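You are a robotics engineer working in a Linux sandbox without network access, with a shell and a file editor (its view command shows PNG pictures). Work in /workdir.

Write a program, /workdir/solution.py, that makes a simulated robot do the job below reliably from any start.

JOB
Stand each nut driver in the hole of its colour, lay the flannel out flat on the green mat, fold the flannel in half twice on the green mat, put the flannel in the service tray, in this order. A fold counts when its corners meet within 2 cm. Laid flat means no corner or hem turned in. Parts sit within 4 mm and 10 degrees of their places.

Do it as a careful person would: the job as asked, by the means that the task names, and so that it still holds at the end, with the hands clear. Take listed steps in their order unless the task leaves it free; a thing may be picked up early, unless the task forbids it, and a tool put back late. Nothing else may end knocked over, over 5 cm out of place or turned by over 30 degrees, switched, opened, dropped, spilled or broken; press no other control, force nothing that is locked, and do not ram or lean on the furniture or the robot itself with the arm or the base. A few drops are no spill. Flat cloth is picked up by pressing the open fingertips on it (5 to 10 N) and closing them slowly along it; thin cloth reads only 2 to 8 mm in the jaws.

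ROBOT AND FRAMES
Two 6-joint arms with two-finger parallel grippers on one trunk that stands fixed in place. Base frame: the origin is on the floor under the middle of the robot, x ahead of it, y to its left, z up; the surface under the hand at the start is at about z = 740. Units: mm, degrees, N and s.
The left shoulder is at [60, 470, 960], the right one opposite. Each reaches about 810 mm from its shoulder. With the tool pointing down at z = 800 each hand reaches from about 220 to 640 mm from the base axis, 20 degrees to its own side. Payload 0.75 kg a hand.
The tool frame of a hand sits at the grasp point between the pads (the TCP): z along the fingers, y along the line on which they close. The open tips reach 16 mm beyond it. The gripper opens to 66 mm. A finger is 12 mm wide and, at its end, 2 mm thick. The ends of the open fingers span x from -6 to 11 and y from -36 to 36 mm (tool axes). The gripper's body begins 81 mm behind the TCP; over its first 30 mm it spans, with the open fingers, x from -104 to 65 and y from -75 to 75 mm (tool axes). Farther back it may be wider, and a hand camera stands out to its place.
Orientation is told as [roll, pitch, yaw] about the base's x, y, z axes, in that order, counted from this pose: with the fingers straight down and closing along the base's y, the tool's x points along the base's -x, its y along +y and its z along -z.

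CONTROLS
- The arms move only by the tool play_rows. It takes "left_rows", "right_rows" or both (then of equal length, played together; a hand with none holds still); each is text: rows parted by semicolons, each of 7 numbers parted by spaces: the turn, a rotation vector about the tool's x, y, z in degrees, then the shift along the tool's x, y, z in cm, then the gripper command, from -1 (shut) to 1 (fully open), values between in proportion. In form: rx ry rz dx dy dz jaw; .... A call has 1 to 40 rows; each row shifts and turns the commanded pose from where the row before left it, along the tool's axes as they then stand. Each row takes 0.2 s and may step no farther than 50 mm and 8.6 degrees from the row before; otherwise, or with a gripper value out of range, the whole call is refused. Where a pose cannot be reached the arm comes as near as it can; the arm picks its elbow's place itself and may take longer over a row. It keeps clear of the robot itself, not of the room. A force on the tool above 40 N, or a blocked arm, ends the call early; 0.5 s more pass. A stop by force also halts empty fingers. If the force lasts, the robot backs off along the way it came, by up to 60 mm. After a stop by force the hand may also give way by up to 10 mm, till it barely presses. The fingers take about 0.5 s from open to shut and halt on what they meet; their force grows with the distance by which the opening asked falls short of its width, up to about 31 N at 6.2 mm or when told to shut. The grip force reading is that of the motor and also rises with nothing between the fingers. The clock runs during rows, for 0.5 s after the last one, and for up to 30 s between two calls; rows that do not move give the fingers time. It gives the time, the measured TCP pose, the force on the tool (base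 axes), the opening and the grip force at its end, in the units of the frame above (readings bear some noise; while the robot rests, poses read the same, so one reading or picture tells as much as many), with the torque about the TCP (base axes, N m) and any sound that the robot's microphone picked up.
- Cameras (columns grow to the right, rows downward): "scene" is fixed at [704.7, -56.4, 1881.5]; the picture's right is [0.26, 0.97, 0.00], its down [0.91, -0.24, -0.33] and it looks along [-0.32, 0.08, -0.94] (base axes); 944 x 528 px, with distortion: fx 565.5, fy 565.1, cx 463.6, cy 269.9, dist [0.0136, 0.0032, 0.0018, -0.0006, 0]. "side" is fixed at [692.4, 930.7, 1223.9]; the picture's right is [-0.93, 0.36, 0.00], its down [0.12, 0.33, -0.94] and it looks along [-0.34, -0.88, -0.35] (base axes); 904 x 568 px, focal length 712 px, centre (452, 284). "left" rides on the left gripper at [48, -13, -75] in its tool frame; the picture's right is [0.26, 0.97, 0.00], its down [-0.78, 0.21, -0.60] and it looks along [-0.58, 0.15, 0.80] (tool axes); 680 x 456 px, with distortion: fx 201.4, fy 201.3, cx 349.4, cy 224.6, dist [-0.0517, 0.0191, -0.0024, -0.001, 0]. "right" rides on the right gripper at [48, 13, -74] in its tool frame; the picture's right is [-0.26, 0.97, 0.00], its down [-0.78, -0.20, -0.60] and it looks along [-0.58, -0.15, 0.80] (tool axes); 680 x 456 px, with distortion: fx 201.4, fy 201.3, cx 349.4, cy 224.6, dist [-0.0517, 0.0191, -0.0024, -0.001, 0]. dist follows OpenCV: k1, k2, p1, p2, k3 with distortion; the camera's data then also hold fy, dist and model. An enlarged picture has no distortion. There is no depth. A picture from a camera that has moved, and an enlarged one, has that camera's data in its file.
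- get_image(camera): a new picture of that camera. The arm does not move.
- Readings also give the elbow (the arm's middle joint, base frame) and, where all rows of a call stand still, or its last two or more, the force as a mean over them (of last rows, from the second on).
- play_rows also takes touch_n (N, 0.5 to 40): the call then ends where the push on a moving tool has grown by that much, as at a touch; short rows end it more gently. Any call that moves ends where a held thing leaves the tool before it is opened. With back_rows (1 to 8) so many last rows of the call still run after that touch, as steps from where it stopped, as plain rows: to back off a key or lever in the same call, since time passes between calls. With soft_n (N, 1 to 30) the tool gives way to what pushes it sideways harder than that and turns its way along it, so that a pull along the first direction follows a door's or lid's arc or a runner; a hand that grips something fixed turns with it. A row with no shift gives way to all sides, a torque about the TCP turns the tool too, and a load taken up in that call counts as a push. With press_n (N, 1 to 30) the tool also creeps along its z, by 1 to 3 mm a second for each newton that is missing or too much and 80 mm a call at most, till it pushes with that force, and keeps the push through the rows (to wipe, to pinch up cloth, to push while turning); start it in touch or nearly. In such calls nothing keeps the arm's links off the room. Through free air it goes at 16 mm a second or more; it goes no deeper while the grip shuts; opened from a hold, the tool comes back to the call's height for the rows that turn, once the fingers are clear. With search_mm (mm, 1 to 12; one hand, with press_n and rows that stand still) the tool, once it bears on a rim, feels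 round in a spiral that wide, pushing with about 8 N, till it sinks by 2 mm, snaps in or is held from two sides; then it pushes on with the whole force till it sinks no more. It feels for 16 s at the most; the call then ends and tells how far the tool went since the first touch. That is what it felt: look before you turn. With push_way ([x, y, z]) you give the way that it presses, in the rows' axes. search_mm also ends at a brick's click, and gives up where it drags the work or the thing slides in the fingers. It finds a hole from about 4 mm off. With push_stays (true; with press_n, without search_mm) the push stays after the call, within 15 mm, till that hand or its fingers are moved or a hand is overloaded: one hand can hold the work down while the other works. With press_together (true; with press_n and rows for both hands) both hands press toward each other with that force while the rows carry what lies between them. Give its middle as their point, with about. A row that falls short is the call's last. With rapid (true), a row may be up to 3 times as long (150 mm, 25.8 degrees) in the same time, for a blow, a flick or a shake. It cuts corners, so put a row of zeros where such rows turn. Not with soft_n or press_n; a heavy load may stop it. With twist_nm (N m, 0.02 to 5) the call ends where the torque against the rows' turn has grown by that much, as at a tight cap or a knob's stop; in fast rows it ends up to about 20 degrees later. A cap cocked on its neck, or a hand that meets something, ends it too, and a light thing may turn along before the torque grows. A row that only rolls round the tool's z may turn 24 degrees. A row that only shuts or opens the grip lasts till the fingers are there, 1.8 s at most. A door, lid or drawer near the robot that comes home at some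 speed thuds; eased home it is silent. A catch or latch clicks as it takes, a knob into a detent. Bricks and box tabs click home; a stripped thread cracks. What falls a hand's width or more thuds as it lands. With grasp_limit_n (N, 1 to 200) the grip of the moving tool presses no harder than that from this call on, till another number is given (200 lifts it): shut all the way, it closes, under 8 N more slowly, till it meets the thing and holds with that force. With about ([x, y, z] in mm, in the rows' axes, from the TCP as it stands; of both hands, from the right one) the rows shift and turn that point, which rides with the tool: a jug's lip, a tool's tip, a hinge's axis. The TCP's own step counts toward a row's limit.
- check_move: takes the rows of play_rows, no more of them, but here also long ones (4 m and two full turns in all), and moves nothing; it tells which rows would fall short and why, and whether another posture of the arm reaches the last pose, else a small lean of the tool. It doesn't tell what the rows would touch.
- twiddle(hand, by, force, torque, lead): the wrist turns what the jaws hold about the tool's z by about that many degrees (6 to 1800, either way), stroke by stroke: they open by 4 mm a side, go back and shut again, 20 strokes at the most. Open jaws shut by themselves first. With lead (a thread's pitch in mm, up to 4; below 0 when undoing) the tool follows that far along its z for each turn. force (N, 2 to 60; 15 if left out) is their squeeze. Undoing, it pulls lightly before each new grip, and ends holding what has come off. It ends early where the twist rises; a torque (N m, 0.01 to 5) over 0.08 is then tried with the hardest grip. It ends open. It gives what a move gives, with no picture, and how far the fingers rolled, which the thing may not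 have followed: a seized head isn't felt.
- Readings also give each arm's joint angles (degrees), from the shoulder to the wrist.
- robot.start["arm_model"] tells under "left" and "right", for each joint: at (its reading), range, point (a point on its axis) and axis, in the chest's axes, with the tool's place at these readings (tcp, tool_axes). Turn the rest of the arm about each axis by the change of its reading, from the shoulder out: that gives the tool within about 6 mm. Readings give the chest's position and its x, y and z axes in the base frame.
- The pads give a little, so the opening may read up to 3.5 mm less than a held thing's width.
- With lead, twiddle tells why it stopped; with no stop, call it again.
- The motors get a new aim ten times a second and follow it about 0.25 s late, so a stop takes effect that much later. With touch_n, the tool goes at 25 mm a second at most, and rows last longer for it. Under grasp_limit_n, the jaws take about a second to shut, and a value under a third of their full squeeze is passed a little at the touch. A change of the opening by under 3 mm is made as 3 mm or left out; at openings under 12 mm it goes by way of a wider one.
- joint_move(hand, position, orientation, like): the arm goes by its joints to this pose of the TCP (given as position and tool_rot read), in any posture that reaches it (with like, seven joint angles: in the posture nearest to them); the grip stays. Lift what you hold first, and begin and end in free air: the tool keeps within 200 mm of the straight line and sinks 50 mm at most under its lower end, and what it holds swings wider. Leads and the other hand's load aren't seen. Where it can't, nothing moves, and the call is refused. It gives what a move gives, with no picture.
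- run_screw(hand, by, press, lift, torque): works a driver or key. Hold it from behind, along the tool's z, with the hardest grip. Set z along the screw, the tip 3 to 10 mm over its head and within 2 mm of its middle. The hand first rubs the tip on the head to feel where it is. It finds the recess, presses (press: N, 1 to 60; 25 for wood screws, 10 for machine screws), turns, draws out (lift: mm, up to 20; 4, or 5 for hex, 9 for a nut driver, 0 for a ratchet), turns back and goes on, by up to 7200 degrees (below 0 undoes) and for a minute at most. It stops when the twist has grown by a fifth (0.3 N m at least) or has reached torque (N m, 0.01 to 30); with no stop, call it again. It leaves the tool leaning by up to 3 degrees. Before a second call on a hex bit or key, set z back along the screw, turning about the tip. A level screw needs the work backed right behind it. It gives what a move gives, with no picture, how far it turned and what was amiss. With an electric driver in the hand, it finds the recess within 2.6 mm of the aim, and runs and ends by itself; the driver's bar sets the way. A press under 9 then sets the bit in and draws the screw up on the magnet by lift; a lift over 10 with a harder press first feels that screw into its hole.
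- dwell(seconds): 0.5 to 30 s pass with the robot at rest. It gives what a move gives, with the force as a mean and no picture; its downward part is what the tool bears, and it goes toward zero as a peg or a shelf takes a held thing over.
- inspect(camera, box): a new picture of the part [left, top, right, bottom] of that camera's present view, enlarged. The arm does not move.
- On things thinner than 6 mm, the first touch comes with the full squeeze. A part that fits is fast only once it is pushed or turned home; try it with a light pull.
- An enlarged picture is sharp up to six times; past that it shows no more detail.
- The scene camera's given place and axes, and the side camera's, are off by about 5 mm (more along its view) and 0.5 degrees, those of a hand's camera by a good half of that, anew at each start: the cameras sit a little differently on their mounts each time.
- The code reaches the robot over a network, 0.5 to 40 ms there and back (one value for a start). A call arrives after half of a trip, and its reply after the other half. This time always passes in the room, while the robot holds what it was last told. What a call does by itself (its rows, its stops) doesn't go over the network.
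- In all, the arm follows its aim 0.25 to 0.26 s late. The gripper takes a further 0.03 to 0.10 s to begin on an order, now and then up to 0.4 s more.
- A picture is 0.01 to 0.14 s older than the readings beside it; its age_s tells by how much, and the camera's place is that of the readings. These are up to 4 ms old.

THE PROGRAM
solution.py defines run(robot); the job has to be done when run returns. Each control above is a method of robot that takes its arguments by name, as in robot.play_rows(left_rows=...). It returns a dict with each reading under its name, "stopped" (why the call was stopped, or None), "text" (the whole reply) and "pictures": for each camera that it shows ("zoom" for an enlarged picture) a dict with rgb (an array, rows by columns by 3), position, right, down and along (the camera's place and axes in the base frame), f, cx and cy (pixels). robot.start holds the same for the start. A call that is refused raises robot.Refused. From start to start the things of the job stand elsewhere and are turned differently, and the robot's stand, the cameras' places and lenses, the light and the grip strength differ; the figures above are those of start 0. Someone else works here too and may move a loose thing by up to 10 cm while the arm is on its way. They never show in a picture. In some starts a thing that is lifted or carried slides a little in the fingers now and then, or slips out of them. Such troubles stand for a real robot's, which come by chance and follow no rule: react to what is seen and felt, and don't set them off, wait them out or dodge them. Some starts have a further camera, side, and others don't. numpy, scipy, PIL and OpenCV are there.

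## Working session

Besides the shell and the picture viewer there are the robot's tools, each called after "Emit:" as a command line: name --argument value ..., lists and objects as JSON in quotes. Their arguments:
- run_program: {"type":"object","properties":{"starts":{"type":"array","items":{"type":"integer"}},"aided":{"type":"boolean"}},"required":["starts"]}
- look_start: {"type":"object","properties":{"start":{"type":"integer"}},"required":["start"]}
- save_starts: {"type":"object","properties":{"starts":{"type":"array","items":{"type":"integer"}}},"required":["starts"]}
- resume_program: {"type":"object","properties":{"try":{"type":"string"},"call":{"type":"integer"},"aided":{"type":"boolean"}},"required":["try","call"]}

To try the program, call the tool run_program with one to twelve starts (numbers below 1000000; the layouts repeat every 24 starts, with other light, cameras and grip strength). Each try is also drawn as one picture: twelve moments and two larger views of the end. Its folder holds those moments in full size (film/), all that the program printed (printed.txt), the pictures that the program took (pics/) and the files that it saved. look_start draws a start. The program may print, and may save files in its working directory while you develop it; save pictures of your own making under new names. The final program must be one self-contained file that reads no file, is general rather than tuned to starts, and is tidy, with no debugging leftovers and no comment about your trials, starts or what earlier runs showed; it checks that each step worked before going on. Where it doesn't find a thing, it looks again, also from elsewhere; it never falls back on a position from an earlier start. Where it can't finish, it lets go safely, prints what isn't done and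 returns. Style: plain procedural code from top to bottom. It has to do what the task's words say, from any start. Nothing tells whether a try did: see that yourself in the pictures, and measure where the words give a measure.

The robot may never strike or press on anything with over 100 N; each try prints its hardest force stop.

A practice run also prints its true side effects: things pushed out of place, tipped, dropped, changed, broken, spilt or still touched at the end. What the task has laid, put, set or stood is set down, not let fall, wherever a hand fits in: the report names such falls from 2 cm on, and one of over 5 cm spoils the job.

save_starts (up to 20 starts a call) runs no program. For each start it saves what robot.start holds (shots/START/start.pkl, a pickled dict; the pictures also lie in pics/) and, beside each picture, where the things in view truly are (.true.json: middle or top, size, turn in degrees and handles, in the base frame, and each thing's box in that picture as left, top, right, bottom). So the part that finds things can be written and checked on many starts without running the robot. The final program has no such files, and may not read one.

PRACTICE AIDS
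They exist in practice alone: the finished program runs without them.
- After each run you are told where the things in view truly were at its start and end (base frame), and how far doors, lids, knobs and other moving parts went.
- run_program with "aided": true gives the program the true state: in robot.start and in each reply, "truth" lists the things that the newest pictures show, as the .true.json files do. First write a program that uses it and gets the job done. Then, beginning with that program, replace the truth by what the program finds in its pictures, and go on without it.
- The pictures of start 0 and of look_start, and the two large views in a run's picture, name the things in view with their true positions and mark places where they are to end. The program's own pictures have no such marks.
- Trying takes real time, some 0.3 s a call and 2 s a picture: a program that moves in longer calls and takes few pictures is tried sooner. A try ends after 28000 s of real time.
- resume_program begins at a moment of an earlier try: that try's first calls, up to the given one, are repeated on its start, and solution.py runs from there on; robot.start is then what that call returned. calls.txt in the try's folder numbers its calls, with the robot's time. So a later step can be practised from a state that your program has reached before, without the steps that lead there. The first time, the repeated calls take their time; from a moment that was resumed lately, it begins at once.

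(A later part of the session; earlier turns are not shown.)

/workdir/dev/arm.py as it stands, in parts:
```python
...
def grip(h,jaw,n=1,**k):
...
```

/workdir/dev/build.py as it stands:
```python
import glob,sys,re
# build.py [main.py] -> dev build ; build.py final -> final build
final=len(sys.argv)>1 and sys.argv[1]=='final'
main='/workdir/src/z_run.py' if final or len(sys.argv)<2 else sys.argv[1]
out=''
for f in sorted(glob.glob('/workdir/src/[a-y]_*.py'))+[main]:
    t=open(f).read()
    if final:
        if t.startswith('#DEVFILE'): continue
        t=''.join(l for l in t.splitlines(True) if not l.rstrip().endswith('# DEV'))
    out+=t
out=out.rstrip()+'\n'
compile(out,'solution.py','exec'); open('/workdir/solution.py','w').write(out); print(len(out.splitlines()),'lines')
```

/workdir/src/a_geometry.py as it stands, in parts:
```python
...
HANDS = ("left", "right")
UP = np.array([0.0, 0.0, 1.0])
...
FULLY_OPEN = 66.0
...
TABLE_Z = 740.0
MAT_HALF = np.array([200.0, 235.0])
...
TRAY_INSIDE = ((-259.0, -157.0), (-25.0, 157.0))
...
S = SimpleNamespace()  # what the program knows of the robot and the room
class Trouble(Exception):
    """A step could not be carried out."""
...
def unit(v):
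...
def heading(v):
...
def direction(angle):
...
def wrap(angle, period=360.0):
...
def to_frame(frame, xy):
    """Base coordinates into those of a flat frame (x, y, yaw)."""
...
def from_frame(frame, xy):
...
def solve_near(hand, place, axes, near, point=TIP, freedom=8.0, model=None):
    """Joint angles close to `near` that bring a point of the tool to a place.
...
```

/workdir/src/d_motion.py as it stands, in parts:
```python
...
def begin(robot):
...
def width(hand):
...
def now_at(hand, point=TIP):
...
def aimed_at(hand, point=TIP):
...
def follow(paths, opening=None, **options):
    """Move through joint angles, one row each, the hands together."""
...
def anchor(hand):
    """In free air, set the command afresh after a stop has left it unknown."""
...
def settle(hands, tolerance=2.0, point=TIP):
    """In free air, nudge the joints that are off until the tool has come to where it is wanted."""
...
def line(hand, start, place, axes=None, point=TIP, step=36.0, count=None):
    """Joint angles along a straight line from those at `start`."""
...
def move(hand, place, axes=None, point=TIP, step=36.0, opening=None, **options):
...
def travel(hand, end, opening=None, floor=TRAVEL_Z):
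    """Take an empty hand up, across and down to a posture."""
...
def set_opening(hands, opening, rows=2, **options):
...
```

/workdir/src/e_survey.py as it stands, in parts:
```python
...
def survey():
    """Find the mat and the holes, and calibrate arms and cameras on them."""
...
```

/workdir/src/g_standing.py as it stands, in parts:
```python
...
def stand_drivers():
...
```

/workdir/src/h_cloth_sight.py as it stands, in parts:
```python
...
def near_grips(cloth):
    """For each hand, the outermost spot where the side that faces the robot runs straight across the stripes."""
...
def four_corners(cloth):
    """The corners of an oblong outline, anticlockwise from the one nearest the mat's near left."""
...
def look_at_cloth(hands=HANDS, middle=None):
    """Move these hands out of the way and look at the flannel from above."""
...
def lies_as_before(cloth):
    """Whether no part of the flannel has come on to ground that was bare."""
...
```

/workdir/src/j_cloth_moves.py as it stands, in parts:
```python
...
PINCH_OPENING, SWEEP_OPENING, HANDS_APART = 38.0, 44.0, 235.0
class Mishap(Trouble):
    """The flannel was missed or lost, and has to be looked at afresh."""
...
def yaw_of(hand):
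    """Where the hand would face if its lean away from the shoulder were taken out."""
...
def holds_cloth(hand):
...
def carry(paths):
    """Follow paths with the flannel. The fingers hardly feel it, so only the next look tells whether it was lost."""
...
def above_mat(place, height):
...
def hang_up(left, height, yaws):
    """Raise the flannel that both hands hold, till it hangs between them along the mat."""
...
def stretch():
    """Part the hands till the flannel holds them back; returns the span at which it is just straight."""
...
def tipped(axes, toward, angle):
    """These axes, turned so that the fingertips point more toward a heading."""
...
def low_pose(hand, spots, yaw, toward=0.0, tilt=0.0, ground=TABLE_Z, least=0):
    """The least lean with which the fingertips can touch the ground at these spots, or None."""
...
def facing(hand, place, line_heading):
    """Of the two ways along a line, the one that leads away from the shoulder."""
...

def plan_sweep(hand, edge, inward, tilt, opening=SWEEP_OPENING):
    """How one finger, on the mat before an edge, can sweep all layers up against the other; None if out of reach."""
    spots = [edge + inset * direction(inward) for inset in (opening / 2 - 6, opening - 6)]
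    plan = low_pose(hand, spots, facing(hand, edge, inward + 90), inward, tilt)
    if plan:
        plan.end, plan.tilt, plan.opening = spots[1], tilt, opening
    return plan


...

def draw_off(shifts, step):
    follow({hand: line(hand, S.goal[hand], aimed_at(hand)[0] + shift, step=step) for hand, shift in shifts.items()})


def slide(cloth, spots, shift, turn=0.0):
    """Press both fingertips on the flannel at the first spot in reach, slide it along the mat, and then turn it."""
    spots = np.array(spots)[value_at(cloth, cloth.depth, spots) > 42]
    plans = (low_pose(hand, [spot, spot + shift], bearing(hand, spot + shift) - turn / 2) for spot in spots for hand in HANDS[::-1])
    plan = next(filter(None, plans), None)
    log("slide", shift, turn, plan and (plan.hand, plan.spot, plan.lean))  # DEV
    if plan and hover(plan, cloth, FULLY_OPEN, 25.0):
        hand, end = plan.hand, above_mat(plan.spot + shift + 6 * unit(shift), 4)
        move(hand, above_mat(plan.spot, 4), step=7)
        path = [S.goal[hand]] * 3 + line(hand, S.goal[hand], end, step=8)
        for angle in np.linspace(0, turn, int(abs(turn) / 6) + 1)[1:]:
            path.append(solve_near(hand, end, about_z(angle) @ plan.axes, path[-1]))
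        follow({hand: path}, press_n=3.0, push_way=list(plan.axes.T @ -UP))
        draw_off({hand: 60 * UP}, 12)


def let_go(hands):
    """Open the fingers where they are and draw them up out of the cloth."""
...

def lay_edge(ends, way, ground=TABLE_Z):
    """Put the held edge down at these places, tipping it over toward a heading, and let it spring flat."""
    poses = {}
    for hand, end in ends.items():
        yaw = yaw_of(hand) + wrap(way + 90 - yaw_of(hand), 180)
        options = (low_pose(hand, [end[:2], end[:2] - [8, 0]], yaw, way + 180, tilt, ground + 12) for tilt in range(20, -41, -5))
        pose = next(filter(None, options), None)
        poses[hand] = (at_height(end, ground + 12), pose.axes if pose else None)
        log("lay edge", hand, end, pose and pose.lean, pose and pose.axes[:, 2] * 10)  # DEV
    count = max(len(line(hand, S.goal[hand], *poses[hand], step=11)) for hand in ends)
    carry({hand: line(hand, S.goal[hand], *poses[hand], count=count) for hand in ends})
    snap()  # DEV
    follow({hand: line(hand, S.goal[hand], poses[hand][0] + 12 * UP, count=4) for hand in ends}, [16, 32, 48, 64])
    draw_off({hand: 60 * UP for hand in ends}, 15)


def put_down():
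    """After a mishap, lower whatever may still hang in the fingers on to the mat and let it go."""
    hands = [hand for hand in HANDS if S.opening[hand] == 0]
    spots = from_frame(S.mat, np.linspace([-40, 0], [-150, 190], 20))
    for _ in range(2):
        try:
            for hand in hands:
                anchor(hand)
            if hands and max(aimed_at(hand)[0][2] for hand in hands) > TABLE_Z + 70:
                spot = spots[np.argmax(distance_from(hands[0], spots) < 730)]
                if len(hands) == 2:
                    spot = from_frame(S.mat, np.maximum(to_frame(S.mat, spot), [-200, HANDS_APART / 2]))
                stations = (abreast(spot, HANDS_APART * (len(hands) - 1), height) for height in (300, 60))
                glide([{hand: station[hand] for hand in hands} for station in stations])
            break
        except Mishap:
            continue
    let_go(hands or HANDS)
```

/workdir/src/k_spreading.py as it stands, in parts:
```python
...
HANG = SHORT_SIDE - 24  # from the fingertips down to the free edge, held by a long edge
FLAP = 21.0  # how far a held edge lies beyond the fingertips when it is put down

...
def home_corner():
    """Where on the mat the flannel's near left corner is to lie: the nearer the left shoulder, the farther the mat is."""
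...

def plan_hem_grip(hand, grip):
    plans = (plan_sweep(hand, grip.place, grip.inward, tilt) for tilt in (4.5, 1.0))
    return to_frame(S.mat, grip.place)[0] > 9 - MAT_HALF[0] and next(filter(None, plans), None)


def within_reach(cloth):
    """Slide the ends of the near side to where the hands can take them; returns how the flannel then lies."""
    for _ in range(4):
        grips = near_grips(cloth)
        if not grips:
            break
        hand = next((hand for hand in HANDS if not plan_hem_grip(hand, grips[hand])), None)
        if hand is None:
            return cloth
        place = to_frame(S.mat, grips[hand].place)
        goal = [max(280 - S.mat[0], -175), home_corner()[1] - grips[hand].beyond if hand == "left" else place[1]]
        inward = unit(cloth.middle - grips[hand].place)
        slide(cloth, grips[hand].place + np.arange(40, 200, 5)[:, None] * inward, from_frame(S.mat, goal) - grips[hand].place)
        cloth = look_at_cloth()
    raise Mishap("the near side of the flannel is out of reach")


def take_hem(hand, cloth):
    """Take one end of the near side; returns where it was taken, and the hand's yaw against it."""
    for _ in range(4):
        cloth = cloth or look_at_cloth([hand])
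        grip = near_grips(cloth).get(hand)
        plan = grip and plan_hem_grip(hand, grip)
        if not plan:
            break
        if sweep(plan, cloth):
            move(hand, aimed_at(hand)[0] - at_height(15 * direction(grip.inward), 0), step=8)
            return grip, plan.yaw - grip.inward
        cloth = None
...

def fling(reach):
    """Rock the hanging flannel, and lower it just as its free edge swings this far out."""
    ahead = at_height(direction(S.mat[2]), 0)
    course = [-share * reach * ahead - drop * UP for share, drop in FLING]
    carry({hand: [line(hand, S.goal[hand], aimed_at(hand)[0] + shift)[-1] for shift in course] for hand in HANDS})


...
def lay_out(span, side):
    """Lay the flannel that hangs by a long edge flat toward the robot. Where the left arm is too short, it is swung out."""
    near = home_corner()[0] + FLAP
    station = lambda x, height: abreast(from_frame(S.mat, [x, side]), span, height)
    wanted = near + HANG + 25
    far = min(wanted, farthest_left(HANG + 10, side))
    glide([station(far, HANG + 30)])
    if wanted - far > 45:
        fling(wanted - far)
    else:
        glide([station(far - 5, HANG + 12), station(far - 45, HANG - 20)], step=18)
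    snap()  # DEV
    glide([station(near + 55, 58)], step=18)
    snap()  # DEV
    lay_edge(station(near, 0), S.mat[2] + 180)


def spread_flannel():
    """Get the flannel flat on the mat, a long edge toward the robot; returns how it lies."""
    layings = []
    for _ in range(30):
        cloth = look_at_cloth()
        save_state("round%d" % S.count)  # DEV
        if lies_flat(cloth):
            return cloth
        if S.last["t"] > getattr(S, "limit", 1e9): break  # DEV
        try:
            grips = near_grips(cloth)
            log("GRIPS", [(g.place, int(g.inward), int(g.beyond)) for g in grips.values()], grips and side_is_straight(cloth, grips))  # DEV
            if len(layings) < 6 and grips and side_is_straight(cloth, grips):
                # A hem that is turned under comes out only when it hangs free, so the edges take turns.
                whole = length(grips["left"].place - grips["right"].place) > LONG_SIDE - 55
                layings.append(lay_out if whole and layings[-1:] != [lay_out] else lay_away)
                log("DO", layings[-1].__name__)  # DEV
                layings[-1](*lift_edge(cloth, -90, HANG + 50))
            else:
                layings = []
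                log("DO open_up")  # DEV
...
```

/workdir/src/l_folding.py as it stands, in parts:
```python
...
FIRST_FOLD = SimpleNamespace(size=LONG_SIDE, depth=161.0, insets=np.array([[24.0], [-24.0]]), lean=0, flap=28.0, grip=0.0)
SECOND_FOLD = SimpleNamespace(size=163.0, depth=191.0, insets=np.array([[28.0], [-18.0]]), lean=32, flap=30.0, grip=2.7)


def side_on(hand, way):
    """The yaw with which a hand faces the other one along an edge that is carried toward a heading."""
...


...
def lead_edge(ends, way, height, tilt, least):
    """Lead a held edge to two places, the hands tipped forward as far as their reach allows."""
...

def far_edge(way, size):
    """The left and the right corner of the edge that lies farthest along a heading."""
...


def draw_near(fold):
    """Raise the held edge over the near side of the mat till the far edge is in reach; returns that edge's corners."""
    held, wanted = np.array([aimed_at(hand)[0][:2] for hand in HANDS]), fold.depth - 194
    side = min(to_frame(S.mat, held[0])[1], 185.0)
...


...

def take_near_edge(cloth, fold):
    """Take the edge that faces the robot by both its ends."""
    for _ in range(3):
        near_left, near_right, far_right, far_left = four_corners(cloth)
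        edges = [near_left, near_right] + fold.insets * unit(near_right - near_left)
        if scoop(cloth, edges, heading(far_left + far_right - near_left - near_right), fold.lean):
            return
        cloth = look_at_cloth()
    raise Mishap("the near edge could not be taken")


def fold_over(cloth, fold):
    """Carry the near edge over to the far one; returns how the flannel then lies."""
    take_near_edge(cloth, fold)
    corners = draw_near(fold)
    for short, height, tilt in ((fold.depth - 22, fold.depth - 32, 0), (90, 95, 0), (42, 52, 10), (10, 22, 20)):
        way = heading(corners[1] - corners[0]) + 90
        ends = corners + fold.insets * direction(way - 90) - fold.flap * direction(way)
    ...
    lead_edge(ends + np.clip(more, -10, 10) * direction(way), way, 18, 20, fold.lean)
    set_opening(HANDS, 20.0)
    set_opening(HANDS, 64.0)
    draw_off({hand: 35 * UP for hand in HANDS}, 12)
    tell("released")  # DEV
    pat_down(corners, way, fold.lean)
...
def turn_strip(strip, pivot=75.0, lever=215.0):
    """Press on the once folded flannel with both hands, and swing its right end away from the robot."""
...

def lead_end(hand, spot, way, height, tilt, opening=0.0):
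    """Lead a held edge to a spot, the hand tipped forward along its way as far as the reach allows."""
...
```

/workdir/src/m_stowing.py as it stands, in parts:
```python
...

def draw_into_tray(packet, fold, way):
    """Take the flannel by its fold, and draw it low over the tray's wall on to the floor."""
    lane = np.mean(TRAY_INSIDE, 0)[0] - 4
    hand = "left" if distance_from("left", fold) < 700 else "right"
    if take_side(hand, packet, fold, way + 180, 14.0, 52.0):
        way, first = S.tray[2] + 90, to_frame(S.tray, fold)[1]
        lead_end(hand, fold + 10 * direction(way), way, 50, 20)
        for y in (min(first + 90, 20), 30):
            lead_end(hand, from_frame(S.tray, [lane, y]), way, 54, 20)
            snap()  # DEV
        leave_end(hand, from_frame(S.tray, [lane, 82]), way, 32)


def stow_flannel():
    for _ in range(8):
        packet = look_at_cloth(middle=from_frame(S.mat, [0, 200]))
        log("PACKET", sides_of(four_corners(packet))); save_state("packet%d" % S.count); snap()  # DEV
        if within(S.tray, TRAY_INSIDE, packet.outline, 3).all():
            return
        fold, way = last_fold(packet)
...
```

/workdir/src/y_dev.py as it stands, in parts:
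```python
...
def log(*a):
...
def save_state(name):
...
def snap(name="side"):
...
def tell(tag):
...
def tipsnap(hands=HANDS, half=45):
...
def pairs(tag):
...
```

```bash
cd /workdir; grep -av "^\[\|pic c\|^lead edge\|^cloth share" runs/073_start1/log.txt | cut -c1-220; PATS='h*.jpg v*.jpg' python3 dev/pick.py 6 300 073_1:0-999
```

```text
TRUTH [[639, -384, 747], [652, 10, 741], [322, 26, 741], [313, -364, 741]] {'top_z': 752.0, 'lies_open': 1.0}
SCOOP [(0, array([337.7,   1.3]), array([360.6,  -6.7, 741.4]), 2.8), (0, array([ 330.2, -339.2]), array([ 347.5, -340.5,  742.1]), 3.4)]
TIPS [-1 12 11] [-11 -17  -1] [2.8, 2.3]
TRUTH [[516, -388, 747], [531, 2, 741], [282, 14, 883], [275, -358, 880]] {'top_z': 896.0, 'lies_open': 0.77}
beyond 59.92878389209575 139.0
TRUTH [[466, -393, 749], [485, -3, 741], [282, 13, 945], [275, -358, 940]] {'top_z': 955.0, 'lies_open': 0.64}
beyond 7.948984633236648 198.92878389209574
TRUTH [[466, -393, 747], [485, -3, 741], [321, -2, 882], [287, -375, 869]] {'top_z': 885.0, 'lies_open': 0.56}
TRUTH [[466, -393, 747], [485, -3, 741], [369, -5, 847], [340, -378, 835]] {'top_z': 850.0, 'lies_open': 0.52}
STATE above161 t 341.1
TOP 52 [ 388.  -196.3] [[467, -393, 747], [485, -3, 741], [450, -4, 761], [421, -383, 764]]
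TRUTH [[467, -393, 747], [485, -3, 741], [450, -4, 761], [421, -383, 764]] {'top_z': 777.0, 'lies_open': 0.5}
MORE [1.5 1.7] ends [ 458.8  -24.4  441.4 -365.3] corners [ 488.    -1.9  468.1 -390.7]
TRUTH released [[471, -394, 741], [491, -4, 741], [488, -7, 743], [468, -389, 757]] 3d 391 xy 391 [757.0]
TRUTH [[481, -391, 741], [485, 4, 741], [487, -1, 745], [480, -386, 755]] {'top_z': 756.0, 'lies_open': 0.52}
FOLDED [399.9 163.2 390.  158.6]
TOP 56 [ 401.1 -190.7] [[481, -391, 741], [485, 4, 741], [487, -1, 745], [480, -386, 755]]
TRUTH fold161 [[481, -391, 741], [485, 4, 741], [487, -1, 745], [480, -386, 755]] 3d 395 xy 395 [756.0]
STATE fold1 t 367.2
PAIRS fold1 3d 15 xy 5 3d 7 xy 5
turn [405.  -67.6] [381.9 -52. ] -91.0950778796657 91.10942923134633
TRUTH [[715, -67, 741], [359, 42, 741], [357, 43, 744], [710, -67, 756]] {'top_z': 763.0, 'lies_open': 0.5}
TURNED [[-132, 221], [-201, 71], [178, -50], [222, 110]]
STATE turned t 400.4
SCOOP [(32, array([361.1,  14.6]), array([383.9,   1.8, 743.9]), 6.2), (32, array([311.1, -93.8]), array([333.6, -92.6, 744.7]), 6.9)]
TIPS [-1 23 -3] [ 43 129 -14] [6.2, 2.1]
TRUTH [[575, 5, 741], [274, 27, 904], [277, 33, 910], [570, 5, 755]] {'top_z': 920.0, 'lies_open': 0.37}
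beyond 61.37022115123644 169.0
TRUTH [[518, 23, 741], [273, 27, 965], [277, 33, 971], [513, 22, 755]] {'top_z': 982.0, 'lies_open': 0.3}
beyond 11.88074601086648 230.37022115123645
TRUTH [[508, 26, 741], [273, 27, 977], [277, 33, 984], [503, 25, 755]] {'top_z': 994.0, 'lies_open': 0.29}
beyond 2.9519686797172224 242.25096716210294
TRUTH [[504, 27, 741], [296, 39, 899], [300, 44, 906], [499, 26, 755]] {'top_z': 916.0, 'lies_open': 0.28}
TRUTH [[504, 27, 741], [370, 32, 834], [373, 37, 841], [499, 26, 755]] {'top_z': 851.0, 'lies_open': 0.28}
STATE above191 t 433.5
TOP 67 [404. -54.] [[505, 28, 741], [450, 23, 762], [454, 29, 770], [501, 26, 755]]
TRUTH [[505, 28, 741], [450, 23, 762], [454, 28, 770], [501, 26, 755]] {'top_z': 775.0, 'lies_open': 0.26}
MORE [7.1 7.1] ends [ 470.     1.9  457.3 -113.3] corners [ 502.9   26.4  485.1 -134.5]
TRUTH released [[522, 30, 741], [507, 23, 762], [522, 26, 749], [518, 33, 748]] 3d 27 xy 17 [775.0]
TRUTH [[523, 32, 741], [511, 27, 756], [523, 28, 748], [519, 34, 748]] {'top_z': 757.0, 'lies_open': 0.26}
FOLDED [166.8 192.2 164.3 193.6]
TOP 71 [424.8 -48.9] [[523, 32, 741], [511, 27, 756], [523, 28, 748], [519, 34, 748]]
TRUTH fold191 [[523, 32, 741], [511, 27, 756], [523, 28, 748], [519, 34, 748]] 3d 20 xy 13 [757.0]
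STATE fold2 t 465.5
```

View /workdir/dev/v.jpg

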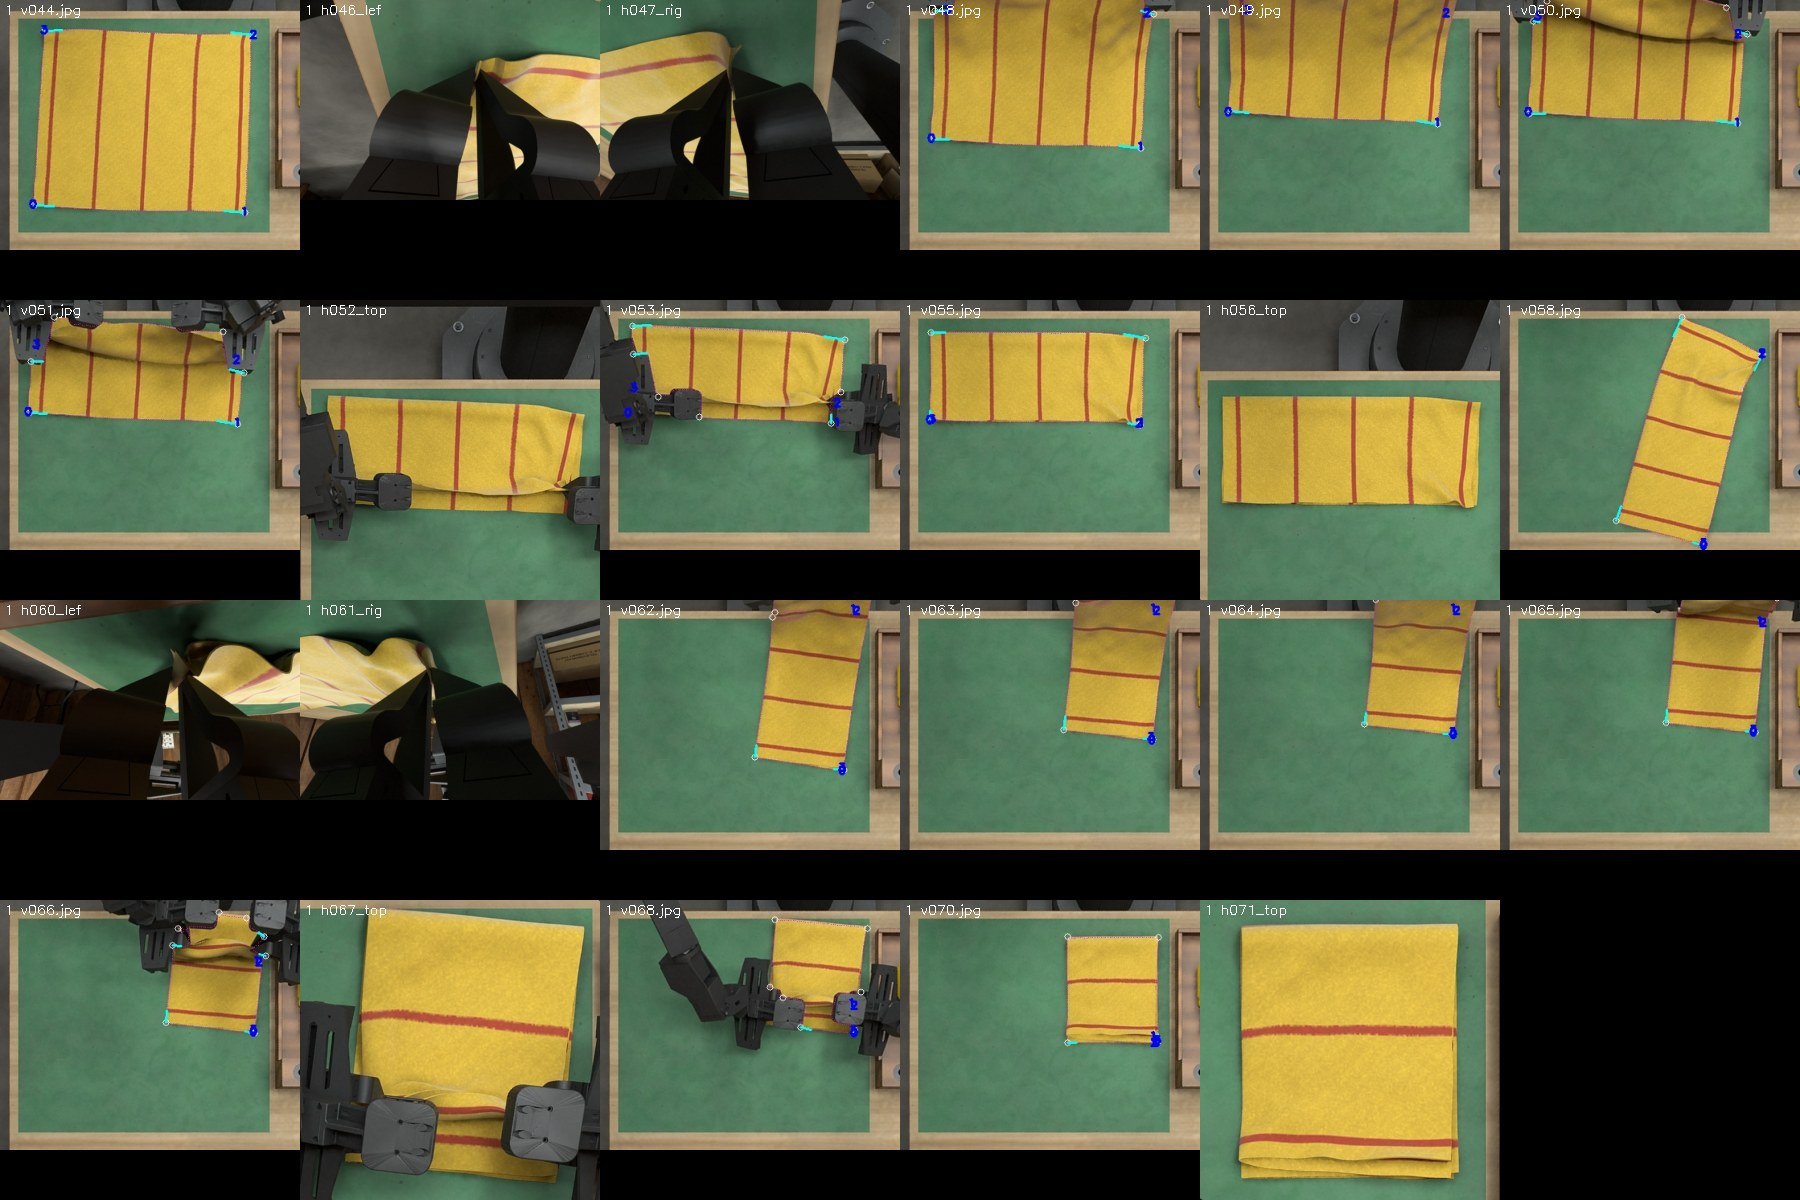

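```bash
cd /workdir; python3 - <<'EOF'
import re
def cut(s,a,b): return s[:s.index(a)], s[s.index(b):]
j=open('/workdir/src/j_cloth_moves.py').read()
a,b=cut(j,'def plan_sweep(','def draw_off(')
j=a+'''def plan_sweep(hand, edge, inward, yaw=None, least=0, tilt=5.0, opening=SWEEP_OPENING):
    """How one finger, on the mat before an edge, can sweep all layers up against the other; None if out of reach."""
    spots = [edge + inset * direction(inward) for inset in (opening / 2 - 6, opening - 6)]
    plan = low_pose(hand, spots, facing(hand, edge, inward + 90) if yaw is None else yaw, inward, tilt, least=least)
    if plan:
        plan.inward, plan.opening = inward, opening
    return plan


def hover(plans, cloth, opening, top):
    """Bring the open fingers over their spots; returns whether the flannel still lies as it was seen."""
    for plan in plans:
        travel(plan.hand, line(plan.hand, plan.posture, above_mat(plan.spot, top + 20))[-1], opening, TABLE_Z + top + 80)
    settle([plan.hand for plan in plans], 2.0)
    return lies_as_before(cloth)


def close_on_cloth(plans, paths, opening):
    """Shut the fingers while they press on the mat and follow their paths, and lift them a little."""
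    count = len(next(iter(paths.values())))
    follow({hand: [S.goal[hand]] * 3 + path + path[-1:] * 3 for hand, path in paths.items()},
           opening * np.r_[1, 1, np.linspace(1, 0, count + 1), 0, 0, 0],
           press_n=7.0, push_way=list(unit(sum(plan.axes.T @ -UP for plan in plans))))
    log("GRIP", [(plan.hand, int(plan.yaw), plan.lean, plan.spot, now_at(plan.hand)[0], width(plan.hand)) for plan in plans])  # DEV
    draw_off({hand: 25 * UP for hand in paths}, 8)
    for hand in paths:
        anchor(hand)
    log("HELD", "sweep" if hasattr(plans[0], "inward") else "pinch", [width(hand) for hand in paths])  # DEV


def pinch(plan, cloth, top):
    """Pinch up a ridge of the top layer; returns whether that worked."""
    if not hover([plan], cloth, PINCH_OPENING, top):
        return False
    move(plan.hand, above_mat(plan.spot, 2), plan.axes, step=7)
    close_on_cloth([plan], {plan.hand: [S.goal[plan.hand]] * 5}, PINCH_OPENING)
    return holds_cloth(plan.hand)


def sweep(plans, cloth):
    """Take an edge, with all its layers, between the fingers; returns whether it lay where it was seen."""
    opening, paths = plans[0].opening, {}
    if not hover(plans, cloth, opening, 20.0):
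        return False
    follow({plan.hand: line(plan.hand, S.goal[plan.hand], above_mat(plan.spot, 4), count=6) for plan in plans})
    for plan in plans:
        q, paths[plan.hand] = S.goal[plan.hand], []
        for share in np.linspace(0.1, 1, 10):
            place = above_mat(plan.spot + share * opening / 2 * direction(plan.inward), 4)
            q = solve_near(plan.hand, place, tipped(plan.axes, plan.inward, 6.0 * share ** 1.5), q)
            paths[plan.hand].append(q)
    close_on_cloth(plans, paths, opening)
    return True


'''+b
j=j.replace("hover(plan, cloth, FULLY_OPEN, 25.0)","hover([plan], cloth, FULLY_OPEN, 25.0)")
a,b=cut(j,'def lay_edge(','def put_down(')
j=a+'''def lead_edge(ends, way, height, tilt, least=0, hands=HANDS):
    """Lead a held edge to these places, the hands tipped forward along a heading as far as their reach allows."""
    poses = {}
    for hand, end in zip(hands, ends):
        yaw = yaw_of(hand) + wrap(way + 90 - yaw_of(hand), 180)
        options = (low_pose(hand, [end[:2]], yaw, way + 180, less, TABLE_Z + height + 2, least) for less in range(tilt, -41, -5))
        pose = next(filter(None, options), None)
        poses[hand] = (above_mat(end, height), pose.axes if pose else None)
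        log("lead edge", hand, end, height, pose and pose.lean, pose and pose.axes[:, 2] * 10)  # DEV
    count = max(len(line(hand, S.goal[hand], *poses[hand], step=14)) for hand in hands)
    carry({hand: line(hand, S.goal[hand], *poses[hand], count=count) for hand in hands})


def leave_edge(hands=HANDS):
    """Open the fingers while they rise, so that the edge springs flat."""
    follow({hand: line(hand, S.goal[hand], aimed_at(hand)[0] + 12 * UP, count=5) for hand in hands}, [12, 24, 40, 56, 64])
    draw_off({hand: 30 * UP for hand in hands}, 12)


'''+b
open('/workdir/src/j_cloth_moves.py','w').write(j)

k=open('/workdir/src/k_spreading.py').read()
a,b=cut(k,'def plan_hem_grip(','def fling(')
k=a+'''def plan_hem_grip(hand, grip):
    plans = (plan_sweep(hand, grip.place, grip.inward, tilt=tilt) for tilt in (5.0, 1.0))
    return to_frame(S.mat, grip.place)[0] > 9 - MAT_HALF[0] and next(filter(None, plans), None)


def take_near_side(cloth):
    """Slide the ends of the near side to where the hands can take them, and take them; returns the grips and their plans."""
    for _ in range(5):
        grips = near_grips(cloth)
        if not grips:
            break
        plans = [plan_hem_grip(hand, grips[hand]) for hand in HANDS]
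        if all(plans) and sweep(plans, cloth):
            return grips, plans
        if not all(plans):
            hand = HANDS[bool(plans[0])]
            place = to_frame(S.mat, grips[hand].place)
            goal = [max(280 - S.mat[0], -175), home_corner()[1] - grips[hand].beyond if hand == "left" else place[1]]
            inward = unit(cloth.middle - grips[hand].place)
            slide(cloth, grips[hand].place + np.arange(40, 200, 5)[:, None] * inward, from_frame(S.mat, goal) - grips[hand].place)
        cloth = look_at_cloth()
    raise Mishap("the near side of the flannel is out of reach")


def lift_edge(cloth):
    """Take the near side by its ends and stretch it in the air along the mat; returns the span, and where the left hand is."""
    grips, plans = take_near_side(cloth)
    side = home_corner()[1] - grips["left"].beyond
    hang_up(from_frame(S.mat, [-90, side]), HANG + 50, {plan.hand: S.mat[2] + plan.yaw - plan.inward for plan in plans})
    return stretch(), side


'''+b
k=k.replace("lift_edge(cloth, -90, HANG + 50)","lift_edge(cloth)")
k=k.replace("    lay_edge(station(near, 0), S.mat[2] + 180)\n","    lead_edge(station(near, 0).values(), S.mat[2] + 180, 12, 20)\n    leave_edge()\n")
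k=k.replace("FLAP = 21.0","FLAP = 24.0")
open('/workdir/src/k_spreading.py','w').write(k)

l=open('/workdir/src/l_folding.py').read()
a,b=cut(l,'def side_on(','def far_edge(')
l=a+b
a,b=cut(l,'def take_near_edge(','def fold_over(')
l=a+'''def take_near_edge(cloth, fold):
    """Take the edge that faces the robot by both its ends, the hands facing each other."""
    for _ in range(3):
        near_left, near_right, far_right, far_left = four_corners(cloth)
        way = heading(far_left + far_right - near_left - near_right)
        edges = [near_left, near_right] + fold.insets * unit(near_right - near_left)
        plans = [plan_sweep(hand, edge, way, way + turn, fold.lean) for hand, edge, turn in zip(HANDS, edges, (-90, 90))]
        if not all(plans):
            break
        if sweep(plans, cloth):
            tipsnap(half=60)  # DEV
            return
        cloth = look_at_cloth()
    raise Mishap("the near edge could not be taken")


'''+b
l=l.replace('''    set_opening(HANDS, 20.0)
    set_opening(HANDS, 64.0)
    draw_off({hand: 35 * UP for hand in HANDS}, 12)
''','''    tell("lowered")  # DEV
    leave_edge()
''')
l=l.replace("depth=191.0, insets=np.array([[28.0], [-18.0]]), lean=32, flap=30.0","depth=188.0, insets=np.array([[28.0], [-18.0]]), lean=32, flap=22.0")
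l=l.replace("fold.depth - 194","fold.depth - 192")
l=l[:l.index('def lead_end(')].rstrip()+"\n\n\n"
open('/workdir/src/l_folding.py','w').write(l)

m=open('/workdir/src/m_stowing.py').read()
a,b=cut(m,'def draw_into_tray(','def stow_flannel(')
m=a+'''def draw_into_tray(packet, fold, way):
    """Take the flannel by its fold, and draw it low over the tray's wall on to the floor."""
    lane = np.mean(TRAY_INSIDE, 0)[0] - 4
    plan = plan_sweep("left", fold, way + 180, tilt=9.0, opening=52.0)
    if not plan:
        raise Trouble("the folded flannel is out of reach")
    if not sweep([plan], packet):
        return
    if not holds_cloth("left"):
        return let_go(["left"])
    way, first = S.tray[2] + 90, to_frame(S.tray, fold)[1]
    lead_edge([fold + 10 * direction(way)], way, 50, 20, hands=["left"])
    for y, height in ((min(first + 90, 20), 54), (30, 54), (60, 34)):
        lead_edge([from_frame(S.tray, [lane, y])], way, height, 20, hands=["left"])
        snap()  # DEV
    leave_edge(["left"])


'''+b
open('/workdir/src/m_stowing.py','w').write(m)
EOF
grep -n "lay_edge\|take_hem\|within_reach\|take_side\|lead_end\|scoop" src/[a-m]*.py
cat > dev/m6.py <<'EOF'
def run(robot):
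    begin(robot); survey(); S.standing = set(S.holes); save_state("stood")
    try:
        S.limit = S.last["t"] + 420
        cloth = spread_flannel(); save_state("flat"); print("flat at", S.last["t"])
        strip = fold_over(cloth, FIRST_FOLD); pairs("fold1"); fold_over(turn_strip(strip), SECOND_FOLD); snap(); print("done")
    except Exception as e:
        import traceback; log(traceback.format_exc()); print("EXC", repr(e)[:100])
EOF
python3 dev/build.py dev/m6.py
```

```text
2381 lines
```

```bash
cd /workdir; cat > dev/m5.py <<'EOF'
def run(robot):
    begin(robot); survey(); save_state("surveyed")
    try:
        stand_drivers(); save_state("stood")
        S.limit = S.last["t"] + 420
        cloth = spread_flannel(); save_state("flat"); print("flat at", S.last["t"])
        strip = fold_over(cloth, FIRST_FOLD); pairs("fold1"); fold_over(turn_strip(strip), SECOND_FOLD); snap(); stow_flannel(); tell("end"); print("done")
    except Exception as e:
        import traceback; log(traceback.format_exc()); print("EXC", repr(e)[:100])
EOF
python3 dev/build.py dev/m5.py
```

```text
2382 lines
```

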